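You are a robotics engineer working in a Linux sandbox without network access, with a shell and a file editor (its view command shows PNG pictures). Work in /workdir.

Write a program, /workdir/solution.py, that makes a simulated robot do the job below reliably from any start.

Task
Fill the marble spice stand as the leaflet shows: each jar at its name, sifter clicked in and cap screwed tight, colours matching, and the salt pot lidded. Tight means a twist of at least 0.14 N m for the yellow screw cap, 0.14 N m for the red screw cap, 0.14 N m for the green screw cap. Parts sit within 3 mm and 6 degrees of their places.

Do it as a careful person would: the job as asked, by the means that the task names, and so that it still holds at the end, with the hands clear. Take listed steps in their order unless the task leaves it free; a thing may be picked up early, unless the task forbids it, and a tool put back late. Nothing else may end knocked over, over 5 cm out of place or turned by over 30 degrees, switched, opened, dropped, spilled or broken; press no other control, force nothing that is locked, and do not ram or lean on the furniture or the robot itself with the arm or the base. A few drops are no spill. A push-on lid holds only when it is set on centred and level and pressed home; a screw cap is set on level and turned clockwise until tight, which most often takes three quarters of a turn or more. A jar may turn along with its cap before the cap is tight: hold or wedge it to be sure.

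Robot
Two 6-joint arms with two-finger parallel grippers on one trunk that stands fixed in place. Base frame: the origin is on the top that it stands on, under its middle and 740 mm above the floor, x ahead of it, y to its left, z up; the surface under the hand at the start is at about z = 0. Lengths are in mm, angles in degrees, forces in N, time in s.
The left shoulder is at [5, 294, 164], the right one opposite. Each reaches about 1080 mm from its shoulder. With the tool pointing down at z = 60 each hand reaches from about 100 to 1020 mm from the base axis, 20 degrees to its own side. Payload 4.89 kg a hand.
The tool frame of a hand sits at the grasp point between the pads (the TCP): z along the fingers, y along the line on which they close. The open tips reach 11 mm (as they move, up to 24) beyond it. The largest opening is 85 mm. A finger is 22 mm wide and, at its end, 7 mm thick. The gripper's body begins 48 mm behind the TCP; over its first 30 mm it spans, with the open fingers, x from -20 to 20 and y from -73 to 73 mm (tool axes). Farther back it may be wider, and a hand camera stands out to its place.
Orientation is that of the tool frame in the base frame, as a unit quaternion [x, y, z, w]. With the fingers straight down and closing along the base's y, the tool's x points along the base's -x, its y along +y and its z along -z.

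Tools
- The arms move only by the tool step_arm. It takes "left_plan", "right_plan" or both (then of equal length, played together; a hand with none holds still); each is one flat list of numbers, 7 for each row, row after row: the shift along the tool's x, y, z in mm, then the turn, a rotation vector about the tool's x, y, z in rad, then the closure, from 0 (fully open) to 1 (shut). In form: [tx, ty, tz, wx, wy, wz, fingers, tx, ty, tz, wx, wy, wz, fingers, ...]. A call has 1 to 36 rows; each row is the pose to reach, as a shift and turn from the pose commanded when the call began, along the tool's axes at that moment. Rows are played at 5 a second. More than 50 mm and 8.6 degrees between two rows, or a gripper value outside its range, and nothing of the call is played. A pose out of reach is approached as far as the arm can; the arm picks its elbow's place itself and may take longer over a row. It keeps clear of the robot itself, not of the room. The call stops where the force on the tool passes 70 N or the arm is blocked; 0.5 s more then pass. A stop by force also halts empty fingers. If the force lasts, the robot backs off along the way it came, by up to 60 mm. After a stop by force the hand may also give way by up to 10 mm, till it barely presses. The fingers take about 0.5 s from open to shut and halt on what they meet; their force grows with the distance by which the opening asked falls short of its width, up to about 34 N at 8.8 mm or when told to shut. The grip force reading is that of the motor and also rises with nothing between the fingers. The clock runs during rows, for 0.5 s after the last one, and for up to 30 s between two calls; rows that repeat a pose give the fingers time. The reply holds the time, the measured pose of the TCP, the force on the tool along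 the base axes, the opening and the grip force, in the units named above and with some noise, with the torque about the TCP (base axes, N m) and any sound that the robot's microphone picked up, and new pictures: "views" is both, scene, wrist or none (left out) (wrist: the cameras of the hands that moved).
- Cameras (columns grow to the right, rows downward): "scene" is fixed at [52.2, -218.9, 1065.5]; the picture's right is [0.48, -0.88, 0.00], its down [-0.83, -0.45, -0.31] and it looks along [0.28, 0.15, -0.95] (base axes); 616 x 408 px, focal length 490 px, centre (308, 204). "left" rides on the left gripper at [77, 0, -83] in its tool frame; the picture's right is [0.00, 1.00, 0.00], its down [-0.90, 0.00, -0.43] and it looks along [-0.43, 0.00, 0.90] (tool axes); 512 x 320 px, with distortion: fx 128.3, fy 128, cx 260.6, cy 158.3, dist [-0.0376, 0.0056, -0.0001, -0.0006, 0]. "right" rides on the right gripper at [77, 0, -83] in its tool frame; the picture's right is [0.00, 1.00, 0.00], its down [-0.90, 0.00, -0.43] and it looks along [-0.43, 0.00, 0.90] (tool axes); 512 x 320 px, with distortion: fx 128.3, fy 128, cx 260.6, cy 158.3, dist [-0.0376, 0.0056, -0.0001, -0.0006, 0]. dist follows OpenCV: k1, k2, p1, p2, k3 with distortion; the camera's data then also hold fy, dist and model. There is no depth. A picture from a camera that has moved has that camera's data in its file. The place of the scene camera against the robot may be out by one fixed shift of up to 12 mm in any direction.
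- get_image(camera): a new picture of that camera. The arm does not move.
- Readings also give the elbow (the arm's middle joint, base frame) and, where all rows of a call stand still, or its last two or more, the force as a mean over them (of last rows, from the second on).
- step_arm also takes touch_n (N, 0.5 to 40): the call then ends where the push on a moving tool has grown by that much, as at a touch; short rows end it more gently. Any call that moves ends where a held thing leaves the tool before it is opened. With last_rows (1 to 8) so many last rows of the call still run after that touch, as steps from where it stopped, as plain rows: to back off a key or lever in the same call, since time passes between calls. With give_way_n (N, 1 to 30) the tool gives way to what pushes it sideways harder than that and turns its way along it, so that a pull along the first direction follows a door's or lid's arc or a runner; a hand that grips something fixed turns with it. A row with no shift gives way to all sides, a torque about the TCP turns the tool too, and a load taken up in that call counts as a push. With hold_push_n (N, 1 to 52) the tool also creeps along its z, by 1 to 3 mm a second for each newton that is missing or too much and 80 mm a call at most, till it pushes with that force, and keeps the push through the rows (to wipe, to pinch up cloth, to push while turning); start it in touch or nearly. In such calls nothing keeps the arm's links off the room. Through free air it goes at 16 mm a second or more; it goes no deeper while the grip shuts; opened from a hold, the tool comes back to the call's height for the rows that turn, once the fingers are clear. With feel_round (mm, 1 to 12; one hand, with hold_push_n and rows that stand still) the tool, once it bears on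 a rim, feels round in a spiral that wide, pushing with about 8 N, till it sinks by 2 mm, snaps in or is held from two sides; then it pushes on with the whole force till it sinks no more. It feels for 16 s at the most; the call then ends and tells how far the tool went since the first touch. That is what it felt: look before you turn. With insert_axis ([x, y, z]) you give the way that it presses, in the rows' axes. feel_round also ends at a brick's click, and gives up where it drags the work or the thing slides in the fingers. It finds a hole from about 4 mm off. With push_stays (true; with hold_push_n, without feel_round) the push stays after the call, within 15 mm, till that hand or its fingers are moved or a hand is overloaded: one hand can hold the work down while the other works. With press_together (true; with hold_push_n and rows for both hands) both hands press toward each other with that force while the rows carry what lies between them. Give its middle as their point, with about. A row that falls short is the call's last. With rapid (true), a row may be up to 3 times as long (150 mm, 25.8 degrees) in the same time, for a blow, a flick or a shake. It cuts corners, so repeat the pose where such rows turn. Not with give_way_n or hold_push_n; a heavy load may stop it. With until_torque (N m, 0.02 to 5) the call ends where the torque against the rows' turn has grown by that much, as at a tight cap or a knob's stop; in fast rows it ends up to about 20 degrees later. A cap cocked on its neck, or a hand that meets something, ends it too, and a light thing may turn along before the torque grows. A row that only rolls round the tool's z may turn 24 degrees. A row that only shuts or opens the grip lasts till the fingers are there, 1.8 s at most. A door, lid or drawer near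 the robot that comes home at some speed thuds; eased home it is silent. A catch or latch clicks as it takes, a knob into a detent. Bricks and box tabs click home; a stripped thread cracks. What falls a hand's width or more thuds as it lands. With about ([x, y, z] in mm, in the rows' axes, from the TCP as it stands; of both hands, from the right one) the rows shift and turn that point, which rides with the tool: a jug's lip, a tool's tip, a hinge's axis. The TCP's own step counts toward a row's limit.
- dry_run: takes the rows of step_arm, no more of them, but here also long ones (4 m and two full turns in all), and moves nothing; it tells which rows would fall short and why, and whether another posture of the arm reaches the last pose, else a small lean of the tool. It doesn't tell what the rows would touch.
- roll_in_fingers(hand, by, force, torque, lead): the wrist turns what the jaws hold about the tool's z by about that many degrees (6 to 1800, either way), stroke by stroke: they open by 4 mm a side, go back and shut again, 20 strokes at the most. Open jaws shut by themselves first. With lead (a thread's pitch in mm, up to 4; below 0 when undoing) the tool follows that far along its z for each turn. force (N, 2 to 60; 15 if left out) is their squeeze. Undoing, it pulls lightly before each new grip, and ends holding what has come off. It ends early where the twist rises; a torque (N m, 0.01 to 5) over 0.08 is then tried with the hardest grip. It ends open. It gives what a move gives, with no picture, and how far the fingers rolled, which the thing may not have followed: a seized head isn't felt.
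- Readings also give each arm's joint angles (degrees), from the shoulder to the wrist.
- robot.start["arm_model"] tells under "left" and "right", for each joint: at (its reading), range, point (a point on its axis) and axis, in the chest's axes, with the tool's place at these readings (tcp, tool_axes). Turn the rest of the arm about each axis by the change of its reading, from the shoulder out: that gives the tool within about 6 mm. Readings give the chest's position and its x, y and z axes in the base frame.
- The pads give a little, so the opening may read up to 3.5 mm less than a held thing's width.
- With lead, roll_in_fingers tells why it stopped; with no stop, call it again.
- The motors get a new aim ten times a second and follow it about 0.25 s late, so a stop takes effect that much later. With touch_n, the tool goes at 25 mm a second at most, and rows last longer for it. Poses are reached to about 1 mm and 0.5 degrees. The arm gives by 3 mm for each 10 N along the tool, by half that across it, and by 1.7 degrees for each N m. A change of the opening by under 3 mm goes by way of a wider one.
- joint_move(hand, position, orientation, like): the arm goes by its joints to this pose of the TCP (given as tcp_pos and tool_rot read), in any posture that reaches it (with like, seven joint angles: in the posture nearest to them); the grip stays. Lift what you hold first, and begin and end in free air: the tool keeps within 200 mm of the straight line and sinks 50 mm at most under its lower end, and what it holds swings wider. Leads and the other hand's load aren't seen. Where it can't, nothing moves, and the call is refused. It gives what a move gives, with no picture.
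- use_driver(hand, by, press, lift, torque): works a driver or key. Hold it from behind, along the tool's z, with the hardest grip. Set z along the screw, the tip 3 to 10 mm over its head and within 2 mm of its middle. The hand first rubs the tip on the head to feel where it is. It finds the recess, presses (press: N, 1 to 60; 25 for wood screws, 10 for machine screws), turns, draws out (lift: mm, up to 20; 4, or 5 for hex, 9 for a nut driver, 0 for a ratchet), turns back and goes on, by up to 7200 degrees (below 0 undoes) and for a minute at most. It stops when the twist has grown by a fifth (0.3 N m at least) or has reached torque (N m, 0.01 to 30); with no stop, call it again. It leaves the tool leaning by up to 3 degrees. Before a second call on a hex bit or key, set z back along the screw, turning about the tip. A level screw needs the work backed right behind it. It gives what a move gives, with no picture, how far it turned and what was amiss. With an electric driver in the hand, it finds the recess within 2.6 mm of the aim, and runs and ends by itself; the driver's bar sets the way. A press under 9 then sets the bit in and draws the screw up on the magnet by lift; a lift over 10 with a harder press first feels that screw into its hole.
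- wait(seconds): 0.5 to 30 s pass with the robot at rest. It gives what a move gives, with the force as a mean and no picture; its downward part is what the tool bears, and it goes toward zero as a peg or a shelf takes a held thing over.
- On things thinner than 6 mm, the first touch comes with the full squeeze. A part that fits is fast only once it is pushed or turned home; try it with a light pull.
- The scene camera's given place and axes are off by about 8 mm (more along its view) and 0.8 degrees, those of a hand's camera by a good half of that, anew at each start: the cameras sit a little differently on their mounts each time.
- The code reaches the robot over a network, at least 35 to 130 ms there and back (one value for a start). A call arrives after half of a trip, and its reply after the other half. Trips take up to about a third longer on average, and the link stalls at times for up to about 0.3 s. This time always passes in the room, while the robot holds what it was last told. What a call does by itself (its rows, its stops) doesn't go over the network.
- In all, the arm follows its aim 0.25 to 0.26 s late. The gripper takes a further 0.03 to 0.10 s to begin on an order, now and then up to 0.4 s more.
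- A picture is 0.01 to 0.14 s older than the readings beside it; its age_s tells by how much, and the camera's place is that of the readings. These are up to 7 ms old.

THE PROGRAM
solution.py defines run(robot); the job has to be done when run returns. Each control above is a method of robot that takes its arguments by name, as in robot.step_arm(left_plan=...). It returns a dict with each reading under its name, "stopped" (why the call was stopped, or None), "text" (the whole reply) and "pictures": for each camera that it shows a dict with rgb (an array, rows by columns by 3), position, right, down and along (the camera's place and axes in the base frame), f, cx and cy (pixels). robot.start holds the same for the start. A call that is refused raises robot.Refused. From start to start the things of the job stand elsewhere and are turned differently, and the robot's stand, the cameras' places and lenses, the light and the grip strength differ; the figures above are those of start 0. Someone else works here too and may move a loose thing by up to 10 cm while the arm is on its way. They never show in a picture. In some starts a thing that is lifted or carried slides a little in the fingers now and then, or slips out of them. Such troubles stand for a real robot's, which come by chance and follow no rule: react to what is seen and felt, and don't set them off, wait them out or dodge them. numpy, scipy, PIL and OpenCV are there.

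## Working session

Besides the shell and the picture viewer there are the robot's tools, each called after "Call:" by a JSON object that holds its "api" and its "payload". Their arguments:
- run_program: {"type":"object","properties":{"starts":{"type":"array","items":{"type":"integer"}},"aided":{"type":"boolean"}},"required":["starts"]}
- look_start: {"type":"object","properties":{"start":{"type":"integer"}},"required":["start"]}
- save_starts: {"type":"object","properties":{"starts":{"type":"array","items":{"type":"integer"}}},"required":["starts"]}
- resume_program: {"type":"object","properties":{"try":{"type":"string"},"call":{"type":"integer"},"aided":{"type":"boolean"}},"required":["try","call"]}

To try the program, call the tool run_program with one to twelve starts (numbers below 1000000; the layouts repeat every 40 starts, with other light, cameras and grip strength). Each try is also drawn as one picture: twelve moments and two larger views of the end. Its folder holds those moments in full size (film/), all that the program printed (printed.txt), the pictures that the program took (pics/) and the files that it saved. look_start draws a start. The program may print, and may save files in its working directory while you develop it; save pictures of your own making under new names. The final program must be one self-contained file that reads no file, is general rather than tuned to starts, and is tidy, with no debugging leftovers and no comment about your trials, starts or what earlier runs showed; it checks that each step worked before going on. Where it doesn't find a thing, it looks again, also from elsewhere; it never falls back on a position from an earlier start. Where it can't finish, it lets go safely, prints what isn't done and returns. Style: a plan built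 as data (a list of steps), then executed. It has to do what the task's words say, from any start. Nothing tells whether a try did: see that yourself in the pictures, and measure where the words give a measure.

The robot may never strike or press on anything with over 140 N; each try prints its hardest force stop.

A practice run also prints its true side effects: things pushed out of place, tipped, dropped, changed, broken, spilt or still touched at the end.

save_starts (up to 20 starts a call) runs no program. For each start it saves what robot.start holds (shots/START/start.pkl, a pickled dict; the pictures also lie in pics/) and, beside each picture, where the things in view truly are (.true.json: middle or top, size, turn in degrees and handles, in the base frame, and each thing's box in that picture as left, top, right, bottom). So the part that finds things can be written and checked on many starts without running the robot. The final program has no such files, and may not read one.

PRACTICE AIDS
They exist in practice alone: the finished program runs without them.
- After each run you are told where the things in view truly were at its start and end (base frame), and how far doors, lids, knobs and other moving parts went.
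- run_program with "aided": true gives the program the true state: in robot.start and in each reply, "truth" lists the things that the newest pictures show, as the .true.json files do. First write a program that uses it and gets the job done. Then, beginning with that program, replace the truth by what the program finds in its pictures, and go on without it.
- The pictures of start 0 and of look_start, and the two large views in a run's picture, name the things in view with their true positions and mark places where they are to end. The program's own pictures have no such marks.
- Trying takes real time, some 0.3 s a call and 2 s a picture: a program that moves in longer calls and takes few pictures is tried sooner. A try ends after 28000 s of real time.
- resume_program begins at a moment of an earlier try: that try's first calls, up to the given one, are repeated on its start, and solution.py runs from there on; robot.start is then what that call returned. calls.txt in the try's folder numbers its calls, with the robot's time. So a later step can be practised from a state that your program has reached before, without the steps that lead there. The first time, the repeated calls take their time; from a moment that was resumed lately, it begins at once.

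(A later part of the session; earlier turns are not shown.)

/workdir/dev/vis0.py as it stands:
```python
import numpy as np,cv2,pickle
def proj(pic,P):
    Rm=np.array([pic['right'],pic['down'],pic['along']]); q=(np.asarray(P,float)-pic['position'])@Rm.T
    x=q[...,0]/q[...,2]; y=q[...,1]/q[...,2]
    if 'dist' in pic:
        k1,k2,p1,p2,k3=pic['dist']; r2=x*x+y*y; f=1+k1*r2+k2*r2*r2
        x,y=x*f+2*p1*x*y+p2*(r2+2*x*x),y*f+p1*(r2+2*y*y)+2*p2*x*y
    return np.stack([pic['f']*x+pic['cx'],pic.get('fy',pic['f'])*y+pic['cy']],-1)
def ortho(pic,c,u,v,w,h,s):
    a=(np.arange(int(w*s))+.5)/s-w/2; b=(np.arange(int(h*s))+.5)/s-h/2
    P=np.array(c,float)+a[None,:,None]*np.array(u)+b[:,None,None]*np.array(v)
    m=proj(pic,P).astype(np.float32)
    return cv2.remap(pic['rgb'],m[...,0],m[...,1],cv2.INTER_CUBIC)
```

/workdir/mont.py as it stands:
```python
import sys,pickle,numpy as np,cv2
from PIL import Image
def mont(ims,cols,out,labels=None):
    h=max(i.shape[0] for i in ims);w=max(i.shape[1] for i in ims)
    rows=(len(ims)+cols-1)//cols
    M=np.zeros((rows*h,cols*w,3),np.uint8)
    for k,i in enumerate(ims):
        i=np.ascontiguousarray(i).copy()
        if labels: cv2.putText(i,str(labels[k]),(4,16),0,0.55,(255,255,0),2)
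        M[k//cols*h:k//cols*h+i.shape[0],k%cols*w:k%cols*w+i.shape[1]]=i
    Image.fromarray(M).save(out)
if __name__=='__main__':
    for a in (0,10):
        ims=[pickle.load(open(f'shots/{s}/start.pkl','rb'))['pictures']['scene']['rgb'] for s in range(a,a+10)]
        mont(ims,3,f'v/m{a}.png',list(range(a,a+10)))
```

```bash
cd /workdir
mkdir -p src; cat > src/00_head.py <<'E'
"""Fill the marble spice stand: jars, sifters, screw caps, salt pot and lid.

Lengths are in mm and angles in degrees.  A pose is a 4 x 4 matrix.  The file holds, in this
order: geometry, the things of the job, the arms, the cameras, the skills and the plan.
"""
import itertools
from collections import namedtuple

import cv2
import numpy as np
from scipy.optimize import least_squares
from scipy.spatial.transform import Rotation

# ---------------------------------------------------------------------------------- geometry

X, Y, Z = np.eye(3)


class Trouble(Exception):
    """A step did not work out as expected."""


def unit(v):
    return v / np.maximum(np.linalg.norm(v, axis=-1, keepdims=True), 1e-9)


def turn(axis, degrees):
    return Rotation.from_rotvec(unit(np.asarray(axis, float)) * np.radians(degrees)).as_matrix()


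def make_pose(position=(0, 0, 0), axes=None):
    pose = np.eye(4)
    pose[:3, 3] = position
    if axes is not None:
        pose[:3, :3] = axes
    return pose


def small_pose(v):
    """The pose for a shift v[:3] and a rotation vector v[3:] in degrees."""
    return make_pose(v[:3], cv2.Rodrigues(np.radians(np.asarray(v[3:6], float)))[0])


def shifted(pose, shift):
    return make_pose(pose[:3, 3] + shift, pose[:3, :3])


def inverse(pose):
    return make_pose(-pose[:3, :3].T @ pose[:3, 3], pose[:3, :3].T)


def apply(pose, points):
    return np.asarray(points, float) @ pose[:3, :3].T + pose[:3, 3]


def difference(a, b):
    """Shift and rotation vector (degrees) from pose a to pose b, along the axes of a."""
    step = inverse(a) @ b
    return np.r_[step[:3, 3], np.degrees(Rotation.from_matrix(step[:3, :3]).as_rotvec())]


def heading(v):
    return np.degrees(np.arctan2(v[1], v[0]))


def tilt_of(pose):
    return np.degrees(np.arccos(np.clip(pose[2, 2], -1, 1)))


def level(pose):
    """The same pose with its z axis swung upright the shortest way."""
    swing = turn(np.cross(pose[:3, 2], Z) + 1e-9 * X, tilt_of(pose))
    return make_pose(pose[:3, 3], swing @ pose[:3, :3])


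def pointing_down(yaw, pitch=0.0):
    """Tool axes with the camera behind the heading yaw and the fingers pitched toward it."""
    return turn(Z, yaw) @ turn(Y, -pitch) @ np.diag([-1.0, 1.0, -1.0])


def ring(count, offset=0.0):
    angles = (np.arange(count) + offset) * 2 * np.pi / count
    return np.c_[np.cos(angles), np.sin(angles), np.zeros(count)]


E
cat > dev/cal.py <<'E'
import sys,pickle; sys.path.insert(0,'dev'); sys.path.insert(0,'.')
exec(open('src/00_head.py').read())
np.set_printoptions(precision=3,suppress=True,linewidth=200)
def project(pic,fix,P,intr=(0,0,0,0,0)):
    T=make_pose(pic['position'],np.array([pic['right'],pic['down'],pic['along']]).T)@small_pose(fix)
    q=apply(inverse(T),P); x=q[...,0]/q[...,2]; y=q[...,1]/q[...,2]
    k1,k2,p1,p2,k3=pic['dist']; k1=k1+intr[4]*.01; r2=x*x+y*y; f=1+k1*r2+k2*r2*r2
    x,y=x*f+2*p1*x*y+p2*(r2+2*x*x),y*f+p1*(r2+2*y*y)+2*p2*x*y
    return np.stack([(pic['f']+intr[0])*x+pic['cx']+intr[2],(pic['fy']+intr[0]+intr[1])*y+pic['cy']+intr[3]],-1)
def rect(cx,cy,a,b,z,na,nb):
    P=[];N=[]
    for s in(1,-1):
        for t in np.linspace(-1,1,na)*(a-2.5): P.append([cx+t,cy+s*b,z]);N.append([0,s,0])
        for t in np.linspace(-1,1,nb)*(b-2.5): P.append([cx+s*a,cy+t,z]);N.append([s,0,0])
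    return np.array(P),np.array(N)
CUE=[(.5,.5,-1),(1,-.5,-.5),(-.5,1,-.5),(-.7,-.3,1)]
def stand(g):
    P,N=rect(0,0,155+g[0],40+g[1],40,50,14); C=[(.2,.3,.5)]*len(P)
    for i in range(4):
        p,n=rect((i-1.5)*(75+g[2]),-33+g[3],22+g[4],4+g[5],40,9,2); P=np.r_[P,p];N=np.r_[N,n];C+=[CUE[i]]*len(p)
    return P,N,np.array(C)
def find(pic,fix,intr,P,N,C,reach):
    uv=project(pic,fix,P,intr); t=unit(project(pic,fix,P+np.cross(N,Z),intr)-uv); n=np.c_[-t[:,1],t[:,0]]; n*=np.sign(((project(pic,fix,P+N,intr)-uv)*n).sum(1))[:,None]
    s=np.arange(-reach-1.5,reach+1.51,.25); m=(uv[:,None]+s[None,:,None]*n[:,None]).astype(np.float32)
    pr=(cv2.remap(pic['rgb'].astype(np.float32),m[...,0],m[...,1],cv2.INTER_CUBIC,borderMode=cv2.BORDER_REPLICATE)*C[:,None]).sum(2)
    from scipy.ndimage import gaussian_filter1d as gf
    d=-gf(pr,2,axis=1,order=1,mode='nearest')*4; k=d[:,6:-6].argmax(1)+6; i=np.arange(len(P))
    a,b,c=d[i,k-1],d[i,k],d[i,k+1]; off=s[k]+.25*np.clip((a-c)/(2*(a-2*b+c)-1e-6),-1,1)
    ok=(b>12)&(uv[:,0]>4)&(uv[:,0]<508)&(uv[:,1]>4)&(uv[:,1]<316)&(np.abs(off)<reach-.2)&~((uv[:,1]>172)&((np.abs(uv[:,0]-258)>40)|(uv[:,1]>240)))
    return uv+off[:,None]*n,n,ok
S=pickle.load(open('runs/005_start0/shots.pkl','rb')); V=[S[i]['pic'] for i in (10,11,12,13,14,15,18,19)]
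def unpack(v): return make_pose([v[0],v[1],0],turn(Z,v[2])),v[3:9],v[9:15],v[15:20]
for name,free in(('nominal intr',list(range(9))+[11,12,13,14]),('all geo',list(range(15))),('intr',list(range(9))+list(range(11,20)))):
  v=np.zeros(20); v[:3]=336,-64,-90
  for reach in(9,6,4,2.5,1.5,1.5):
    T,fix,g,intr=unpack(v); P,N,C=stand(g); M=[find(p,fix,intr,apply(T,P),N@T[:3,:3].T,C,reach) for p in V]
    fr=free if reach<3 else list(range(9))
    def res(u):
        w=v.copy(); w[fr]=u; T,fix,g,intr=unpack(w); P=apply(T,stand(g)[0])
        return np.concatenate([((project(p,fix,P,intr)-m[0])*m[1]).sum(1)[m[2]] for p,m in zip(V,M)])
    r=least_squares(res,v[fr],loss='cauchy',f_scale=reach/6); v[fr]=r.x
  print(name,len(r.fun),np.median(np.abs(r.fun)),'stand',v[:3],'fix',v[3:9],'geo',v[9:15],'intr',v[15:])
E
python3 dev/cal.py
```

```text
nominal intr 1473 0.1543473791266812 stand [336.663 -64.861 -89.775] fix [ 4.324  4.017  0.812 -0.359  0.051  0.424] geo [ 0.     0.     0.194  0.043 -0.182 -0.24 ] intr [0. 0. 0. 0. 0.]
all geo 1474 0.14821609913916056 stand [336.726 -64.92  -89.771] fix [ 4.219  4.021  1.18  -0.362  0.056  0.421] geo [-0.51  -0.028  0.044  0.095 -0.172 -0.247] intr [0. 0. 0. 0. 0.]
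intr 1473 0.15173154751383983 stand [336.663 -64.885 -89.77 ] fix [ 4.157  4.139  0.252 -0.372  0.046  0.426] geo [ 0.     0.     0.22   0.024 -0.191 -0.233] intr [ 0.35  -0.097 -0.14   0.111  0.068]
```

```bash
cd /workdir
python3 -c "
import sys,json,glob; sys.path.insert(0,'dev')
from vis0 import *
from mont import mont
for s in range(40):
    L=[t for f in glob.glob(f'shots/{s}/pics/*.true.json') for t in json.load(open(f))['things'] if 'whiting' in t['name']]
    print(s,sorted({(int(t['centre'][0]),int(t['centre'][1])) for t in L})[:1],end='; ')
ims=[];lab=[]
for s in (0,2,11,16,20,23,31,32):
    p=pickle.load(open(f'shots/{s}/start.pkl','rb'))['pictures']['scene']
    im=ortho(p,[300,0,0],[0,-1,0],[-1,0,0],1800,1100,.5)
    for y in range(-800,900,100): cv2.line(im,(int((900-y)/2),0),(int((900-y)/2),550),(0,255,255) if y==600 else (90,90,0))
    for x in range(-200,900,100): cv2.line(im,(0,int((850-x)/2)),(900,int((850-x)/2)),(0,255,255) if x==700 else (90,90,0))
    ims.append(im[:,:450]);lab.append(s)
mont(ims,4,'v/a.png',lab)
"
```

```text
0 [(592, 359)]; 1 [(592, 459)]; 2 [(592, 559)]; 3 [(592, 359)]; 4 [(592, 459)]; 5 []; 6 [(592, 459)]; 7 [(592, 559)]; 8 [(542, 459)]; 9 [(592, 409)]; 10 [(592, 509)]; 11 [(542, 509)]; 12 [(592, 459)]; 13 [(592, 409)]; 14 [(592, 459)]; 15 [(542, 459)]; 16 [(592, 459)]; 17 [(592, 409)]; 18 [(592, 359)]; 19 []; 20 [(542, 459)]; 21 []; 22 [(592, 459)]; 23 [(592, 359)]; 24 [(542, 509)]; 25 [(542, 459)]; 26 []; 27 [(592, 409)]; 28 []; 29 [(592, 459)]; 30 [(592, 459)]; 31 [(592, 459)]; 32 [(592, 359)]; 33 []; 34 [(542, 509)]; 35 [(592, 359)]; 36 [(592, 359)]; 37 [(592, 459)]; 38 [(542, 409)]; 39 [(542, 459)]; 
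```

View /workdir/v/a.png

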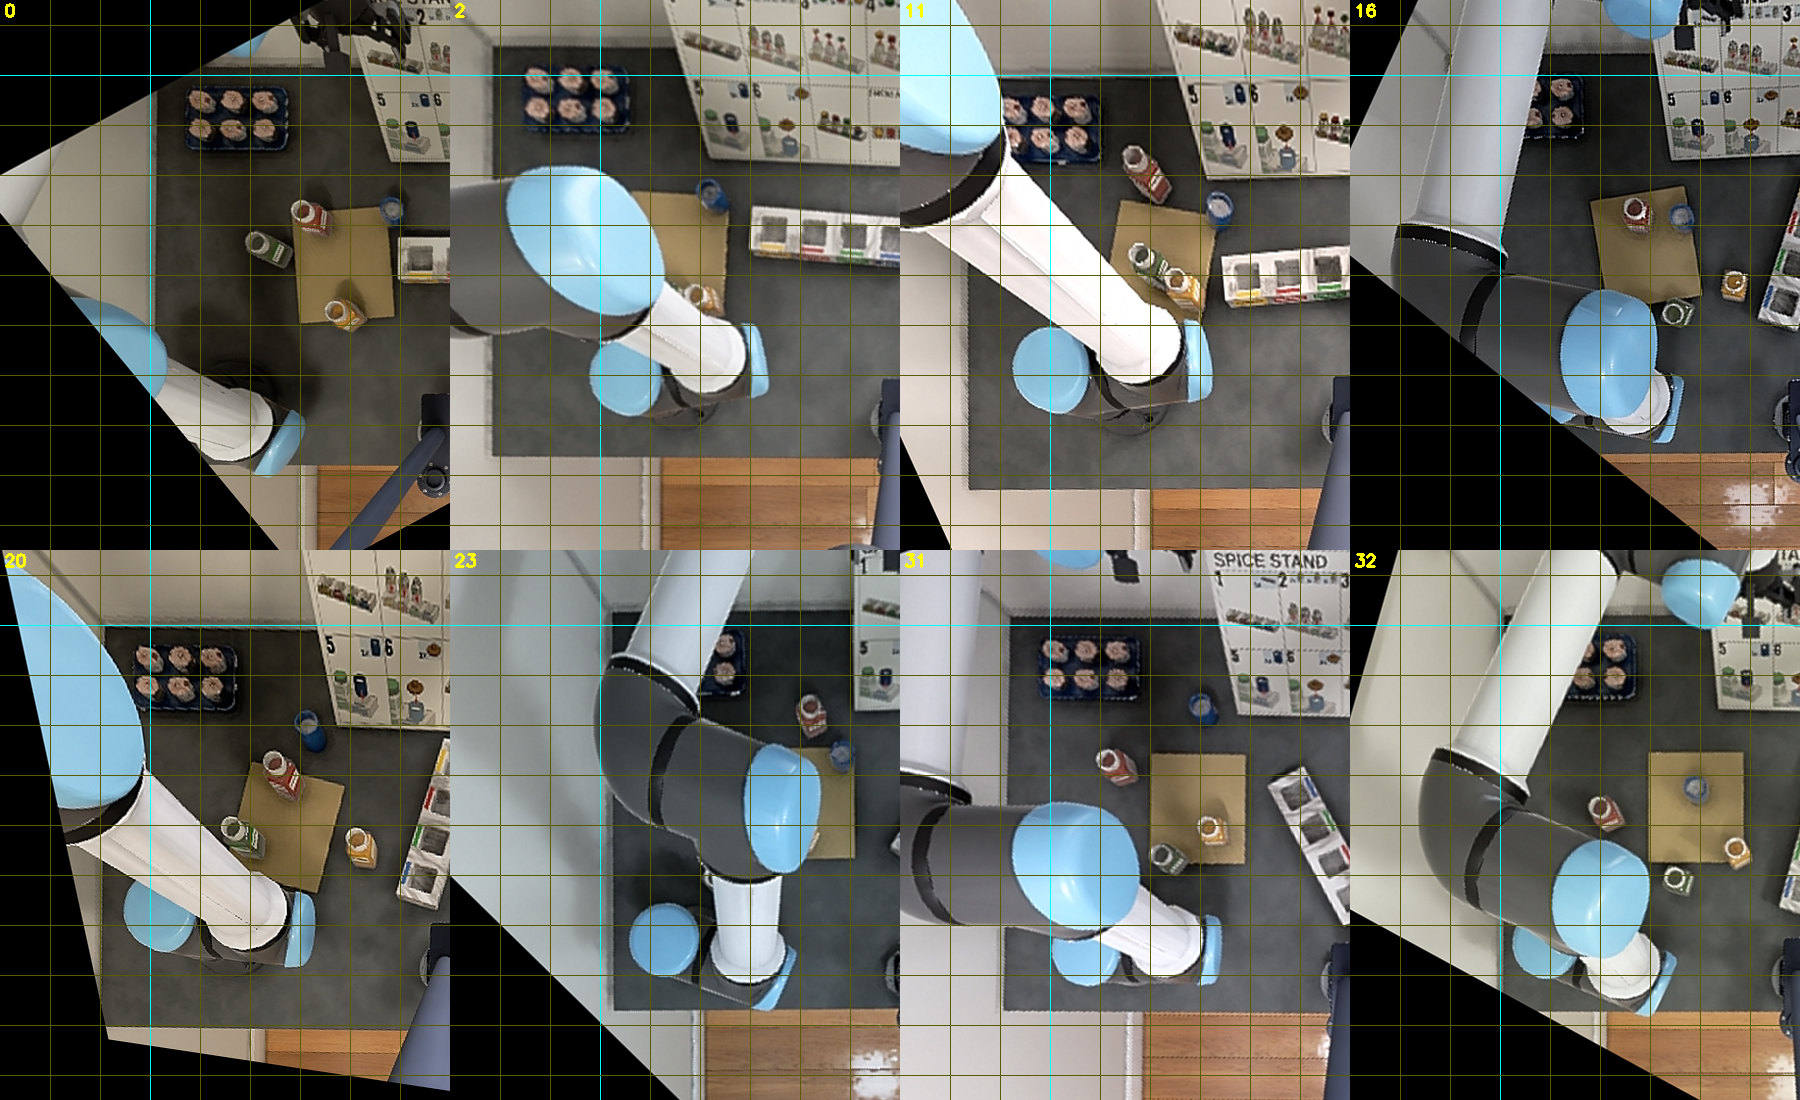

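```bash
cd /workdir
cat > src/10_things.py <<'E'
# ------------------------------------------------------------------------ the things of the job

# A thing's frame has its origin in the middle of its foot and z along its axis.  A piece is an
# upright cylinder or square prism; a grip is the width, the height of the hold on the axis and
# the distance of that hold from the finger tips.
Piece = namedtuple('Piece', 'square radius bottom top')
Grip = namedtuple('Grip', 'width height depth')
Kind = namedtuple('Kind', 'name pieces grip')
Solid = namedtuple('Solid', 'pose half round')

JAR = Kind('jar', [Piece(True, 22, 0, 72), Piece(False, 18, 72, 88)], Grip(44, 55, 14))
POT = Kind('pot', [Piece(False, 22, 0, 55)], Grip(44, 43, 12))
CAP = Kind('cap', [Piece(False, 22, 0, 20)], Grip(44, 12, 8))
SIFTER = Kind('sifter', [Piece(False, 14, 0, 7), Piece(False, 18, 7, 10)], Grip(36, 8.5, 4))
LID = Kind('lid', [Piece(False, 16.5, 0, 8), Piece(False, 23, 8, 14), Piece(False, 9, 14, 28)],
           Grip(18, 23.5, 7))

STAND_HALF = np.array([155.0, 40.0, 20.0])
STAND_TOP = 40.0
POCKET_FLOOR = 14.0
POCKETS = {'yellow': -112.5, 'red': -37.5, 'green': 37.5, 'blue': 112.5}
STRIP_Y, STRIP_HALF = -33.0, (21.9, 3.8)
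BOARD_TOP = 8.0
LEAFLET_WIDTH, LEAFLET_LENGTH, LEAFLET_LEAN = 420.0, 297.0, 27.0


def box(low, high, frame=np.eye(4)):
    low, high = np.array(low, float), np.array(high, float)
    return Solid(frame @ make_pose((low + high) / 2), (high - low) / 2, False)


def rod(a, b, radius):
    a, b = np.array(a, float), np.array(b, float)
    along = unit(b - a)
    across = unit(np.cross(Y, along))
    axes = np.c_[across, np.cross(along, across), along]
    half = np.array([radius, radius, np.linalg.norm(b - a) / 2])
    return Solid(make_pose((a + b) / 2, axes), half, True)


class Solids:
    """Boxes and cylinders, for measuring how far balls (rows x, y, z, radius) stay from them."""

    def __init__(self, solids):
        self.middles = np.array([s.pose[:3, 3] for s in solids])
        self.axes = np.array([s.pose[:3, :3] for s in solids])
        self.halves = np.array([s.half for s in solids])
        self.round = np.array([s.round for s in solids])

    def gaps(self, balls):
        local = (balls[None, :, :3] - self.middles[:, None]) @ self.axes
        out = np.abs(local) - self.halves[:, None]
        radial = np.hypot(local[self.round, :, 0], local[self.round, :, 1])
        out[self.round, :, 0] = radial - self.halves[self.round, :1]
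        out[self.round, :, 1] = -1e3
        distance = np.linalg.norm(np.maximum(out, 0), axis=2) + np.minimum(out.max(axis=2), 0)
        return distance.min(axis=0) - balls[:, 3]


class Part:
    """A loose part; pose is None as long as it has not been found."""

    def __init__(self, name, kind, colour):
        self.name, self.kind, self.colour = name, kind, colour
        self.pose = None
        self.fitted = False

    @property
    def height(self):
        return self.kind.pieces[-1].top

    @property
    def middle(self):
        return apply(self.pose, Z * self.height / 2)

    def solids(self):
        return [Solid(self.pose @ make_pose(Z * (p.bottom + p.top) / 2),
                      np.array([p.radius, p.radius, (p.top - p.bottom) / 2]), not p.square)
                for p in self.kind.pieces]

    def corners(self):
        """Points along the edges of the part, in its own frame."""
        points = []
        for piece in self.kind.pieces:
            outline = ring(16)
            if piece.square:
                outline /= np.abs(outline).max(axis=1, keepdims=True)
            points += [outline * piece.radius + Z * z for z in (piece.bottom, piece.top)]
        return np.vstack(points)

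    def lowest(self, pose):
        return apply(pose, self.corners())[:, 2].min()


class Room:
    """What is known of the counter and of all that stands on it."""

    def __init__(self):
        self.stand = None
        self.leaflet = None
        self.left_wall = 580.0
        parts = [Part(f'{spice} jar', JAR, colour) for spice, colour in
                 (('turmeric', 'yellow'), ('paprika', 'red'), ('parsley', 'green'))]
        parts += [Part(f'{colour} {kind.name}', kind, colour)
                  for kind in (SIFTER, CAP) for colour in ('yellow', 'red', 'green')]
        parts += [Part('salt pot', POT, 'blue'), Part('salt pot lid', LID, 'brown')]
        self.parts = {part.name: part for part in parts}

    def pocket(self, colour):
        return self.stand @ make_pose((POCKETS[colour], 0, POCKET_FLOOR))

    def furniture(self):
        solids = [box((-400, self.left_wall, -50), (900, 1200, 1500)),
                  box((685, -1200, -50), (1200, 1200, 1500)),
                  rod((0, 0, 0), (0, 0, 120), 55),
                  box((-130, -27, 110), (72, 27, 145)),
                  rod((0, 0, 130), (-200, 0, 800), 22)]
        if self.leaflet is not None:
            half = LEAFLET_WIDTH / 2
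            face = self.leaflet @ make_pose(axes=turn(Y, LEAFLET_LEAN))
            solids += [box((0, -half, 0), (30, half, LEAFLET_LENGTH), face),
                       box((0, -half, 0), (193, half, 6), self.leaflet),
                       box((90, -half, 0), (193, half, 170), self.leaflet)]
        return solids

    def obstacles(self, without=()):
        solids = self.furniture()
        if self.stand is not None and 'stand' not in without:
            solids.append(Solid(self.stand @ make_pose(Z * STAND_HALF[2]), STAND_HALF, False))
        for part in self.parts.values():
            if part.pose is not None and part not in without:
                solids += part.solids()
        return Solids(solids)


E
cat > src/20_arm.py <<'E'
# -------------------------------------------------------------------------------- the arm model

MIRROR = {'left': np.array([1.0, -1.0, 1.0]), 'right': np.ones(3)}
SHOULDER = np.array([60.0, -420.0, 164.0])
UPPER_ARM, FOREARM, WRIST_OFFSET, WRIST_LINK, TOOL_LENGTH = 425.0, 392.0, 134.0, 100.0, 242.0
JOINT_LOW = np.array([-166, -92, 8, -60, 20, -168])
JOINT_HIGH = np.array([166, 108, 162.5, 265, 160, 168])
SELF_MARGIN = 40.0
OPEN = 85.0


def joints_for(side, pose):
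    """Joint angles that put the tool at pose with the elbow up, or None if there are none."""
    mirror = MIRROR[side]
    x, z = pose[:3, 0] * mirror, pose[:3, 2] * mirror
    wrist = pose[:3, 3] * mirror - TOOL_LENGTH * z - SHOULDER
    radius = np.hypot(wrist[0], wrist[1])
    if radius <= WRIST_OFFSET:
        return None
    pan = np.arctan2(wrist[1], wrist[0]) - np.arcsin(WRIST_OFFSET / radius)
    ahead, aside = np.array([[np.cos(pan), np.sin(pan), 0], [-np.sin(pan), np.cos(pan), 0]])
    link = unit(np.cross(z, aside))
    end = wrist - WRIST_LINK * link
    out, up = end @ ahead, end[2]
    cosine = (out ** 2 + up ** 2 - UPPER_ARM ** 2 - FOREARM ** 2) / (2 * UPPER_ARM * FOREARM)
    if abs(cosine) > 1:
        return None
    elbow = np.arccos(cosine)
    lift = np.arctan2(out, up) - np.arctan2(FOREARM * np.sin(elbow), UPPER_ARM + FOREARM * cosine)
    joints = np.degrees([pan, lift, elbow, lift + elbow + np.arctan2(link[2], link @ ahead),
                         np.arccos(z @ aside), np.arctan2(np.cross(x, link) @ z, -link @ x)])
    return joints if np.all((joints > JOINT_LOW) & (joints < JOINT_HIGH)) else None


def tip_reach(width):
    """How far the finger tips reach beyond the tool's centre at this opening."""
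    return 57.15 * np.sqrt(1 - (width / 114.3 - 0.1) ** 2) - 32.8


def finger_balls(width):
    tip = tip_reach(width)
    return np.array([(x, side * (width / 2 + radius), tip - back, radius)
                     for side in (1, -1) for x in (-7.5, 0, 7.5)
                     for back, radius in ((3.5, 3.5), (12, 4), (22, 5), (33, 6))])


def palm_balls(width):
    balls = [(0, 0, -68, 20), (0, 0, -100, 44), (0, 0, -135, 42), (-42, 0, -105, 15),
             (58, 0, -108, 10), (82, 0, -96, 20)]
    for side in (1, -1):
        balls += [(0, side * (width / 2 + 13), tip_reach(width) - 48, 14),
                  (0, side * 24, -68, 20), (0, side * (45 + width / 10), -60, 20)]
    return np.array(balls, float)


def place_balls(pose, balls):
    return np.c_[apply(pose, balls[:, :3]), balls[:, 3]]


def ball_gap(a, b):
    distance = np.linalg.norm(a[:, None, :3] - b[None, :, :3], axis=2)
    return (distance - a[:, None, 3] - b[None, :, 3]).min()


class Posture:
    """An arm at given joint angles, as balls in the base frame."""

    def __init__(self, side, joints, width):
        pan, lift, elbow, bend, swing, roll = np.radians(joints)
        mirror = MIRROR[side]
        ahead, aside = np.array([[np.cos(pan), np.sin(pan), 0], [-np.sin(pan), np.cos(pan), 0]])
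        knee = SHOULDER + UPPER_ARM * (np.sin(lift) * ahead + np.cos(lift) * Z)
        end = knee + FOREARM * (np.sin(lift + elbow) * ahead + np.cos(lift + elbow) * Z)
        link = np.cos(bend - lift - elbow) * ahead + np.sin(bend - lift - elbow) * Z
        wrist = end + WRIST_LINK * link + WRIST_OFFSET * aside
        z = np.cos(swing) * aside + np.sin(swing) * np.cross(aside, link)
        x = -np.cos(roll) * link + np.sin(roll) * np.cross(link, z)

        def chain(a, b, radius, count):
            share = np.linspace(0, 1, count)[:, None]
            return np.c_[(a + share * (b - a)) * mirror, np.full(count, radius)]

        self.tool = make_pose((wrist + TOOL_LENGTH * z) * mirror,
                              np.c_[x * mirror, np.cross(z * mirror, x * mirror), z * mirror])
        self.post = np.vstack([chain(SHOULDER - 164 * Z, SHOULDER - 134 * Z, 71, 2),
                               chain(SHOULDER - 100 * Z, SHOULDER + 20 * Z, 60, 5),
                               chain(SHOULDER + 138 * aside, knee + 138 * aside, 50, 15)])
        self.housing = chain(SHOULDER + 60 * aside, SHOULDER + 150 * aside, 60, 4)
        self.forearm = np.vstack([chain(knee + 27 * aside, knee + 147 * aside, 56, 4),
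                                  chain(knee + 7 * aside, end + 7 * aside, 39, 12)])
        self.wrist = np.vstack([chain(end - 13 * aside, end + 127 * aside, 40, 5),
                                chain(wrist - 110 * link, wrist + 10 * link, 40, 5),
                                chain(wrist - 20 * z, wrist + 70 * z, 40, 4)])
        self.palm = place_balls(self.tool, palm_balls(width))
        self.fingers = place_balls(self.tool, finger_balls(width))
        self.links = np.vstack([self.post, self.housing, self.forearm, self.wrist, self.palm])

    def self_gap(self):
        """Room left before the hand comes nearer to its own arm than the robot allows."""
        front = np.vstack([self.wrist, self.palm, self.fingers[::4]])
        return min(ball_gap(front, self.post) - SELF_MARGIN, ball_gap(front, self.housing) - 10)

    def gap_to(self, other):
        mine, theirs = (np.vstack([p.links, p.fingers[::4]]) for p in (self, other))
        return ball_gap(mine, theirs) - SELF_MARGIN

    def room_gap(self, obstacles):
        arm = np.vstack([self.forearm, self.wrist, self.palm])
        return min(obstacles.gaps(arm).min() - 8, obstacles.gaps(self.fingers).min(),
                   (arm[:, 2] - arm[:, 3]).min() - BOARD_TOP - 6)


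E
cat > dev/load.py <<'E'
import glob,sys,os,pickle,time
sys.path.insert(0,'/workdir')
for f in sorted(glob.glob('/workdir/src/*.py')): exec(compile(open(f).read(),f,'exec'))
np.set_printoptions(precision=2,suppress=True,linewidth=200)
E
cat > dev/t1.py <<'E'
exec(open('dev/load.py').read())
import re
rng=np.random.default_rng(0)
for side in MIRROR:
    for i in range(200):
        q=np.array([0,0,100,100,90,0])+rng.uniform(-1,1,6)*[80,30,40,60,50,160]
        q2=joints_for(side,Posture(side,q,85).tool)
        if q2 is None or np.abs(q2-q).max()>1e-3: print('bad',side,q,q2)
D=pickle.load(open('runs/010_start27/dry.pkl','rb')); G=[]
t=time.time()
for i,o in enumerate(D):
    m=re.search(r'row (\d): ([^;]*); short by ([\d.]+) mm and ([\d.]+)',o['text'])
    if not m or m[1]!='3' or 'joint' in m[2] or 260<=i<360: continue
    (p1,R),(p2,_)=o['poses'][1:]; p=p2+(p1-p2)/np.linalg.norm(p1-p2)*float(m[3])
    h=o['h']; q=joints_for(h,make_pose(p,R))
    if q is None: continue
    P=Posture(h,q,85)
    G.append((h=='left',P.self_gap() if h=='right' else P.gap_to(Posture('right',np.delete(o['q']['right'],2),85))))
G=np.array(G); print((time.time()-t)/len(G))
for k in(0,1): print(np.percentile(G[G[:,0]==k,1],[0,5,25,50,75,95,100]))
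E
python3 dev/t1.py | tail
```

```text
bad right [ -41.89  -29.74   62.63  158.81   64.51 -146.94] None
0.0009418286775287829
[-39.36 -15.95  -6.98  -0.5    1.37   5.63  10.27]
[-33.21 -28.93 -21.81 -17.78 -13.4   -3.29  87.45]
```

```bash
cd /workdir && ls -la . src dev && cat src/00_head.py
```

```text
.:
total 56
drwxr-xr-x  9 agent agent 4096 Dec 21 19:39 .
drwxr-xr-x 22 root  root  4096 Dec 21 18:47 ..
drwxr-xr-x  2 agent agent 4096 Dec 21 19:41 dev
-rw-r--r--  1 agent agent  701 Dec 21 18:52 mont.py
drwxr-xr-x  2 agent agent 4096 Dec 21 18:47 pics
drwxr-xr-x 10 agent agent 4096 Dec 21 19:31 runs
drwxr-xr-x 42 agent agent 4096 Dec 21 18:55 shots
-rw-r--r--  1 agent agent 5920 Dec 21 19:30 solution.py
drwxr-xr-x  2 agent agent 4096 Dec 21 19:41 src
drwxr-xr-x  3 agent agent 4096 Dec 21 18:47 start0
-rw-r--r--  1 agent agent  243 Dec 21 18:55 truth.py
drwxr-xr-x  2 agent agent 4096 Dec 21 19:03 v

dev:
total 64
drwxr-xr-x 2 agent agent 4096 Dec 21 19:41 .
drwxr-xr-x 9 agent agent 4096 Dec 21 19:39 ..
-rw-r--r-- 1 agent agent 2985 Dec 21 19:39 cal.py
-rw-r--r-- 1 agent agent 5739 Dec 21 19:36 dry.py
-rw-r--r-- 1 agent agent 1295 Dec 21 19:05 e1.py
-rw-r--r-- 1 agent agent  738 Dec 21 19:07 e2.py
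-rw-r--r-- 1 agent agent 2083 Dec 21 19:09 e3.py
-rw-r--r-- 1 agent agent 2035 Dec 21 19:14 e4.py
-rw-r--r-- 1 agent agent 2357 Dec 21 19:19 e5.py
-rw-r--r-- 1 agent agent 1617 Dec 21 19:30 e6.py
-rw-r--r-- 1 agent agent  737 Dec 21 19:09 kin0.py
-rw-r--r-- 1 agent agent  210 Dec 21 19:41 load.py
-rw-r--r-- 1 agent agent  983 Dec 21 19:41 t1.py
-rw-r--r-- 1 agent agent  713 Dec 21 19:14 vis0.py
-rw-r--r-- 1 agent agent 3566 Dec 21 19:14 xbase.py

src:
total 28
drwxr-xr-x 2 agent agent 4096 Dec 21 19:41 .
drwxr-xr-x 9 agent agent 4096 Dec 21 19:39 ..
-rw-r--r-- 1 agent agent 2407 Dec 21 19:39 00_head.py
-rw-r--r-- 1 agent agent 5607 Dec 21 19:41 10_things.py
-rw-r--r-- 1 agent agent 5491 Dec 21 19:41 20_arm.py
"""Fill the marble spice stand: jars, sifters, screw caps, salt pot and lid.

Lengths are in mm and angles in degrees.  A pose is a 4 x 4 matrix.  The file holds, in this
order: geometry, the things of the job, the arms, the cameras, the skills and the plan.
"""
import itertools
from collections import namedtuple

import cv2
import numpy as np
from scipy.optimize import least_squares
from scipy.spatial.transform import Rotation

# ---------------------------------------------------------------------------------- geometry

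X, Y, Z = np.eye(3)


class Trouble(Exception):
    """A step did not work out as expected."""


def unit(v):
    return v / np.maximum(np.linalg.norm(v, axis=-1, keepdims=True), 1e-9)


def turn(axis, degrees):
    return Rotation.from_rotvec(unit(np.asarray(axis, float)) * np.radians(degrees)).as_matrix()


def make_pose(position=(0, 0, 0), axes=None):
    pose = np.eye(4)
    pose[:3, 3] = position
    if axes is not None:
        pose[:3, :3] = axes
    return pose


def small_pose(v):
    """The pose for a shift v[:3] and a rotation vector v[3:] in degrees."""
    return make_pose(v[:3], cv2.Rodrigues(np.radians(np.asarray(v[3:6], float)))[0])


def shifted(pose, shift):
    return make_pose(pose[:3, 3] + shift, pose[:3, :3])


def inverse(pose):
    return make_pose(-pose[:3, :3].T @ pose[:3, 3], pose[:3, :3].T)


def apply(pose, points):
    return np.asarray(points, float) @ pose[:3, :3].T + pose[:3, 3]


def difference(a, b):
    """Shift and rotation vector (degrees) from pose a to pose b, along the axes of a."""
    step = inverse(a) @ b
    return np.r_[step[:3, 3], np.degrees(Rotation.from_matrix(step[:3, :3]).as_rotvec())]


def heading(v):
    return np.degrees(np.arctan2(v[1], v[0]))


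def tilt_of(pose):
    return np.degrees(np.arccos(np.clip(pose[2, 2], -1, 1)))


def level(pose):
    """The same pose with its z axis swung upright the shortest way."""
    swing = turn(np.cross(pose[:3, 2], Z) + 1e-9 * X, tilt_of(pose))
    return make_pose(pose[:3, 3], swing @ pose[:3, :3])


def pointing_down(yaw, pitch=0.0):
    """Tool axes with the camera behind the heading yaw and the fingers pitched toward it."""
    return turn(Z, yaw) @ turn(Y, -pitch) @ np.diag([-1.0, 1.0, -1.0])


def ring(count, offset=0.0):
    angles = (np.arange(count) + offset) * 2 * np.pi / count
    return np.c_[np.cos(angles), np.sin(angles), np.zeros(count)]
```

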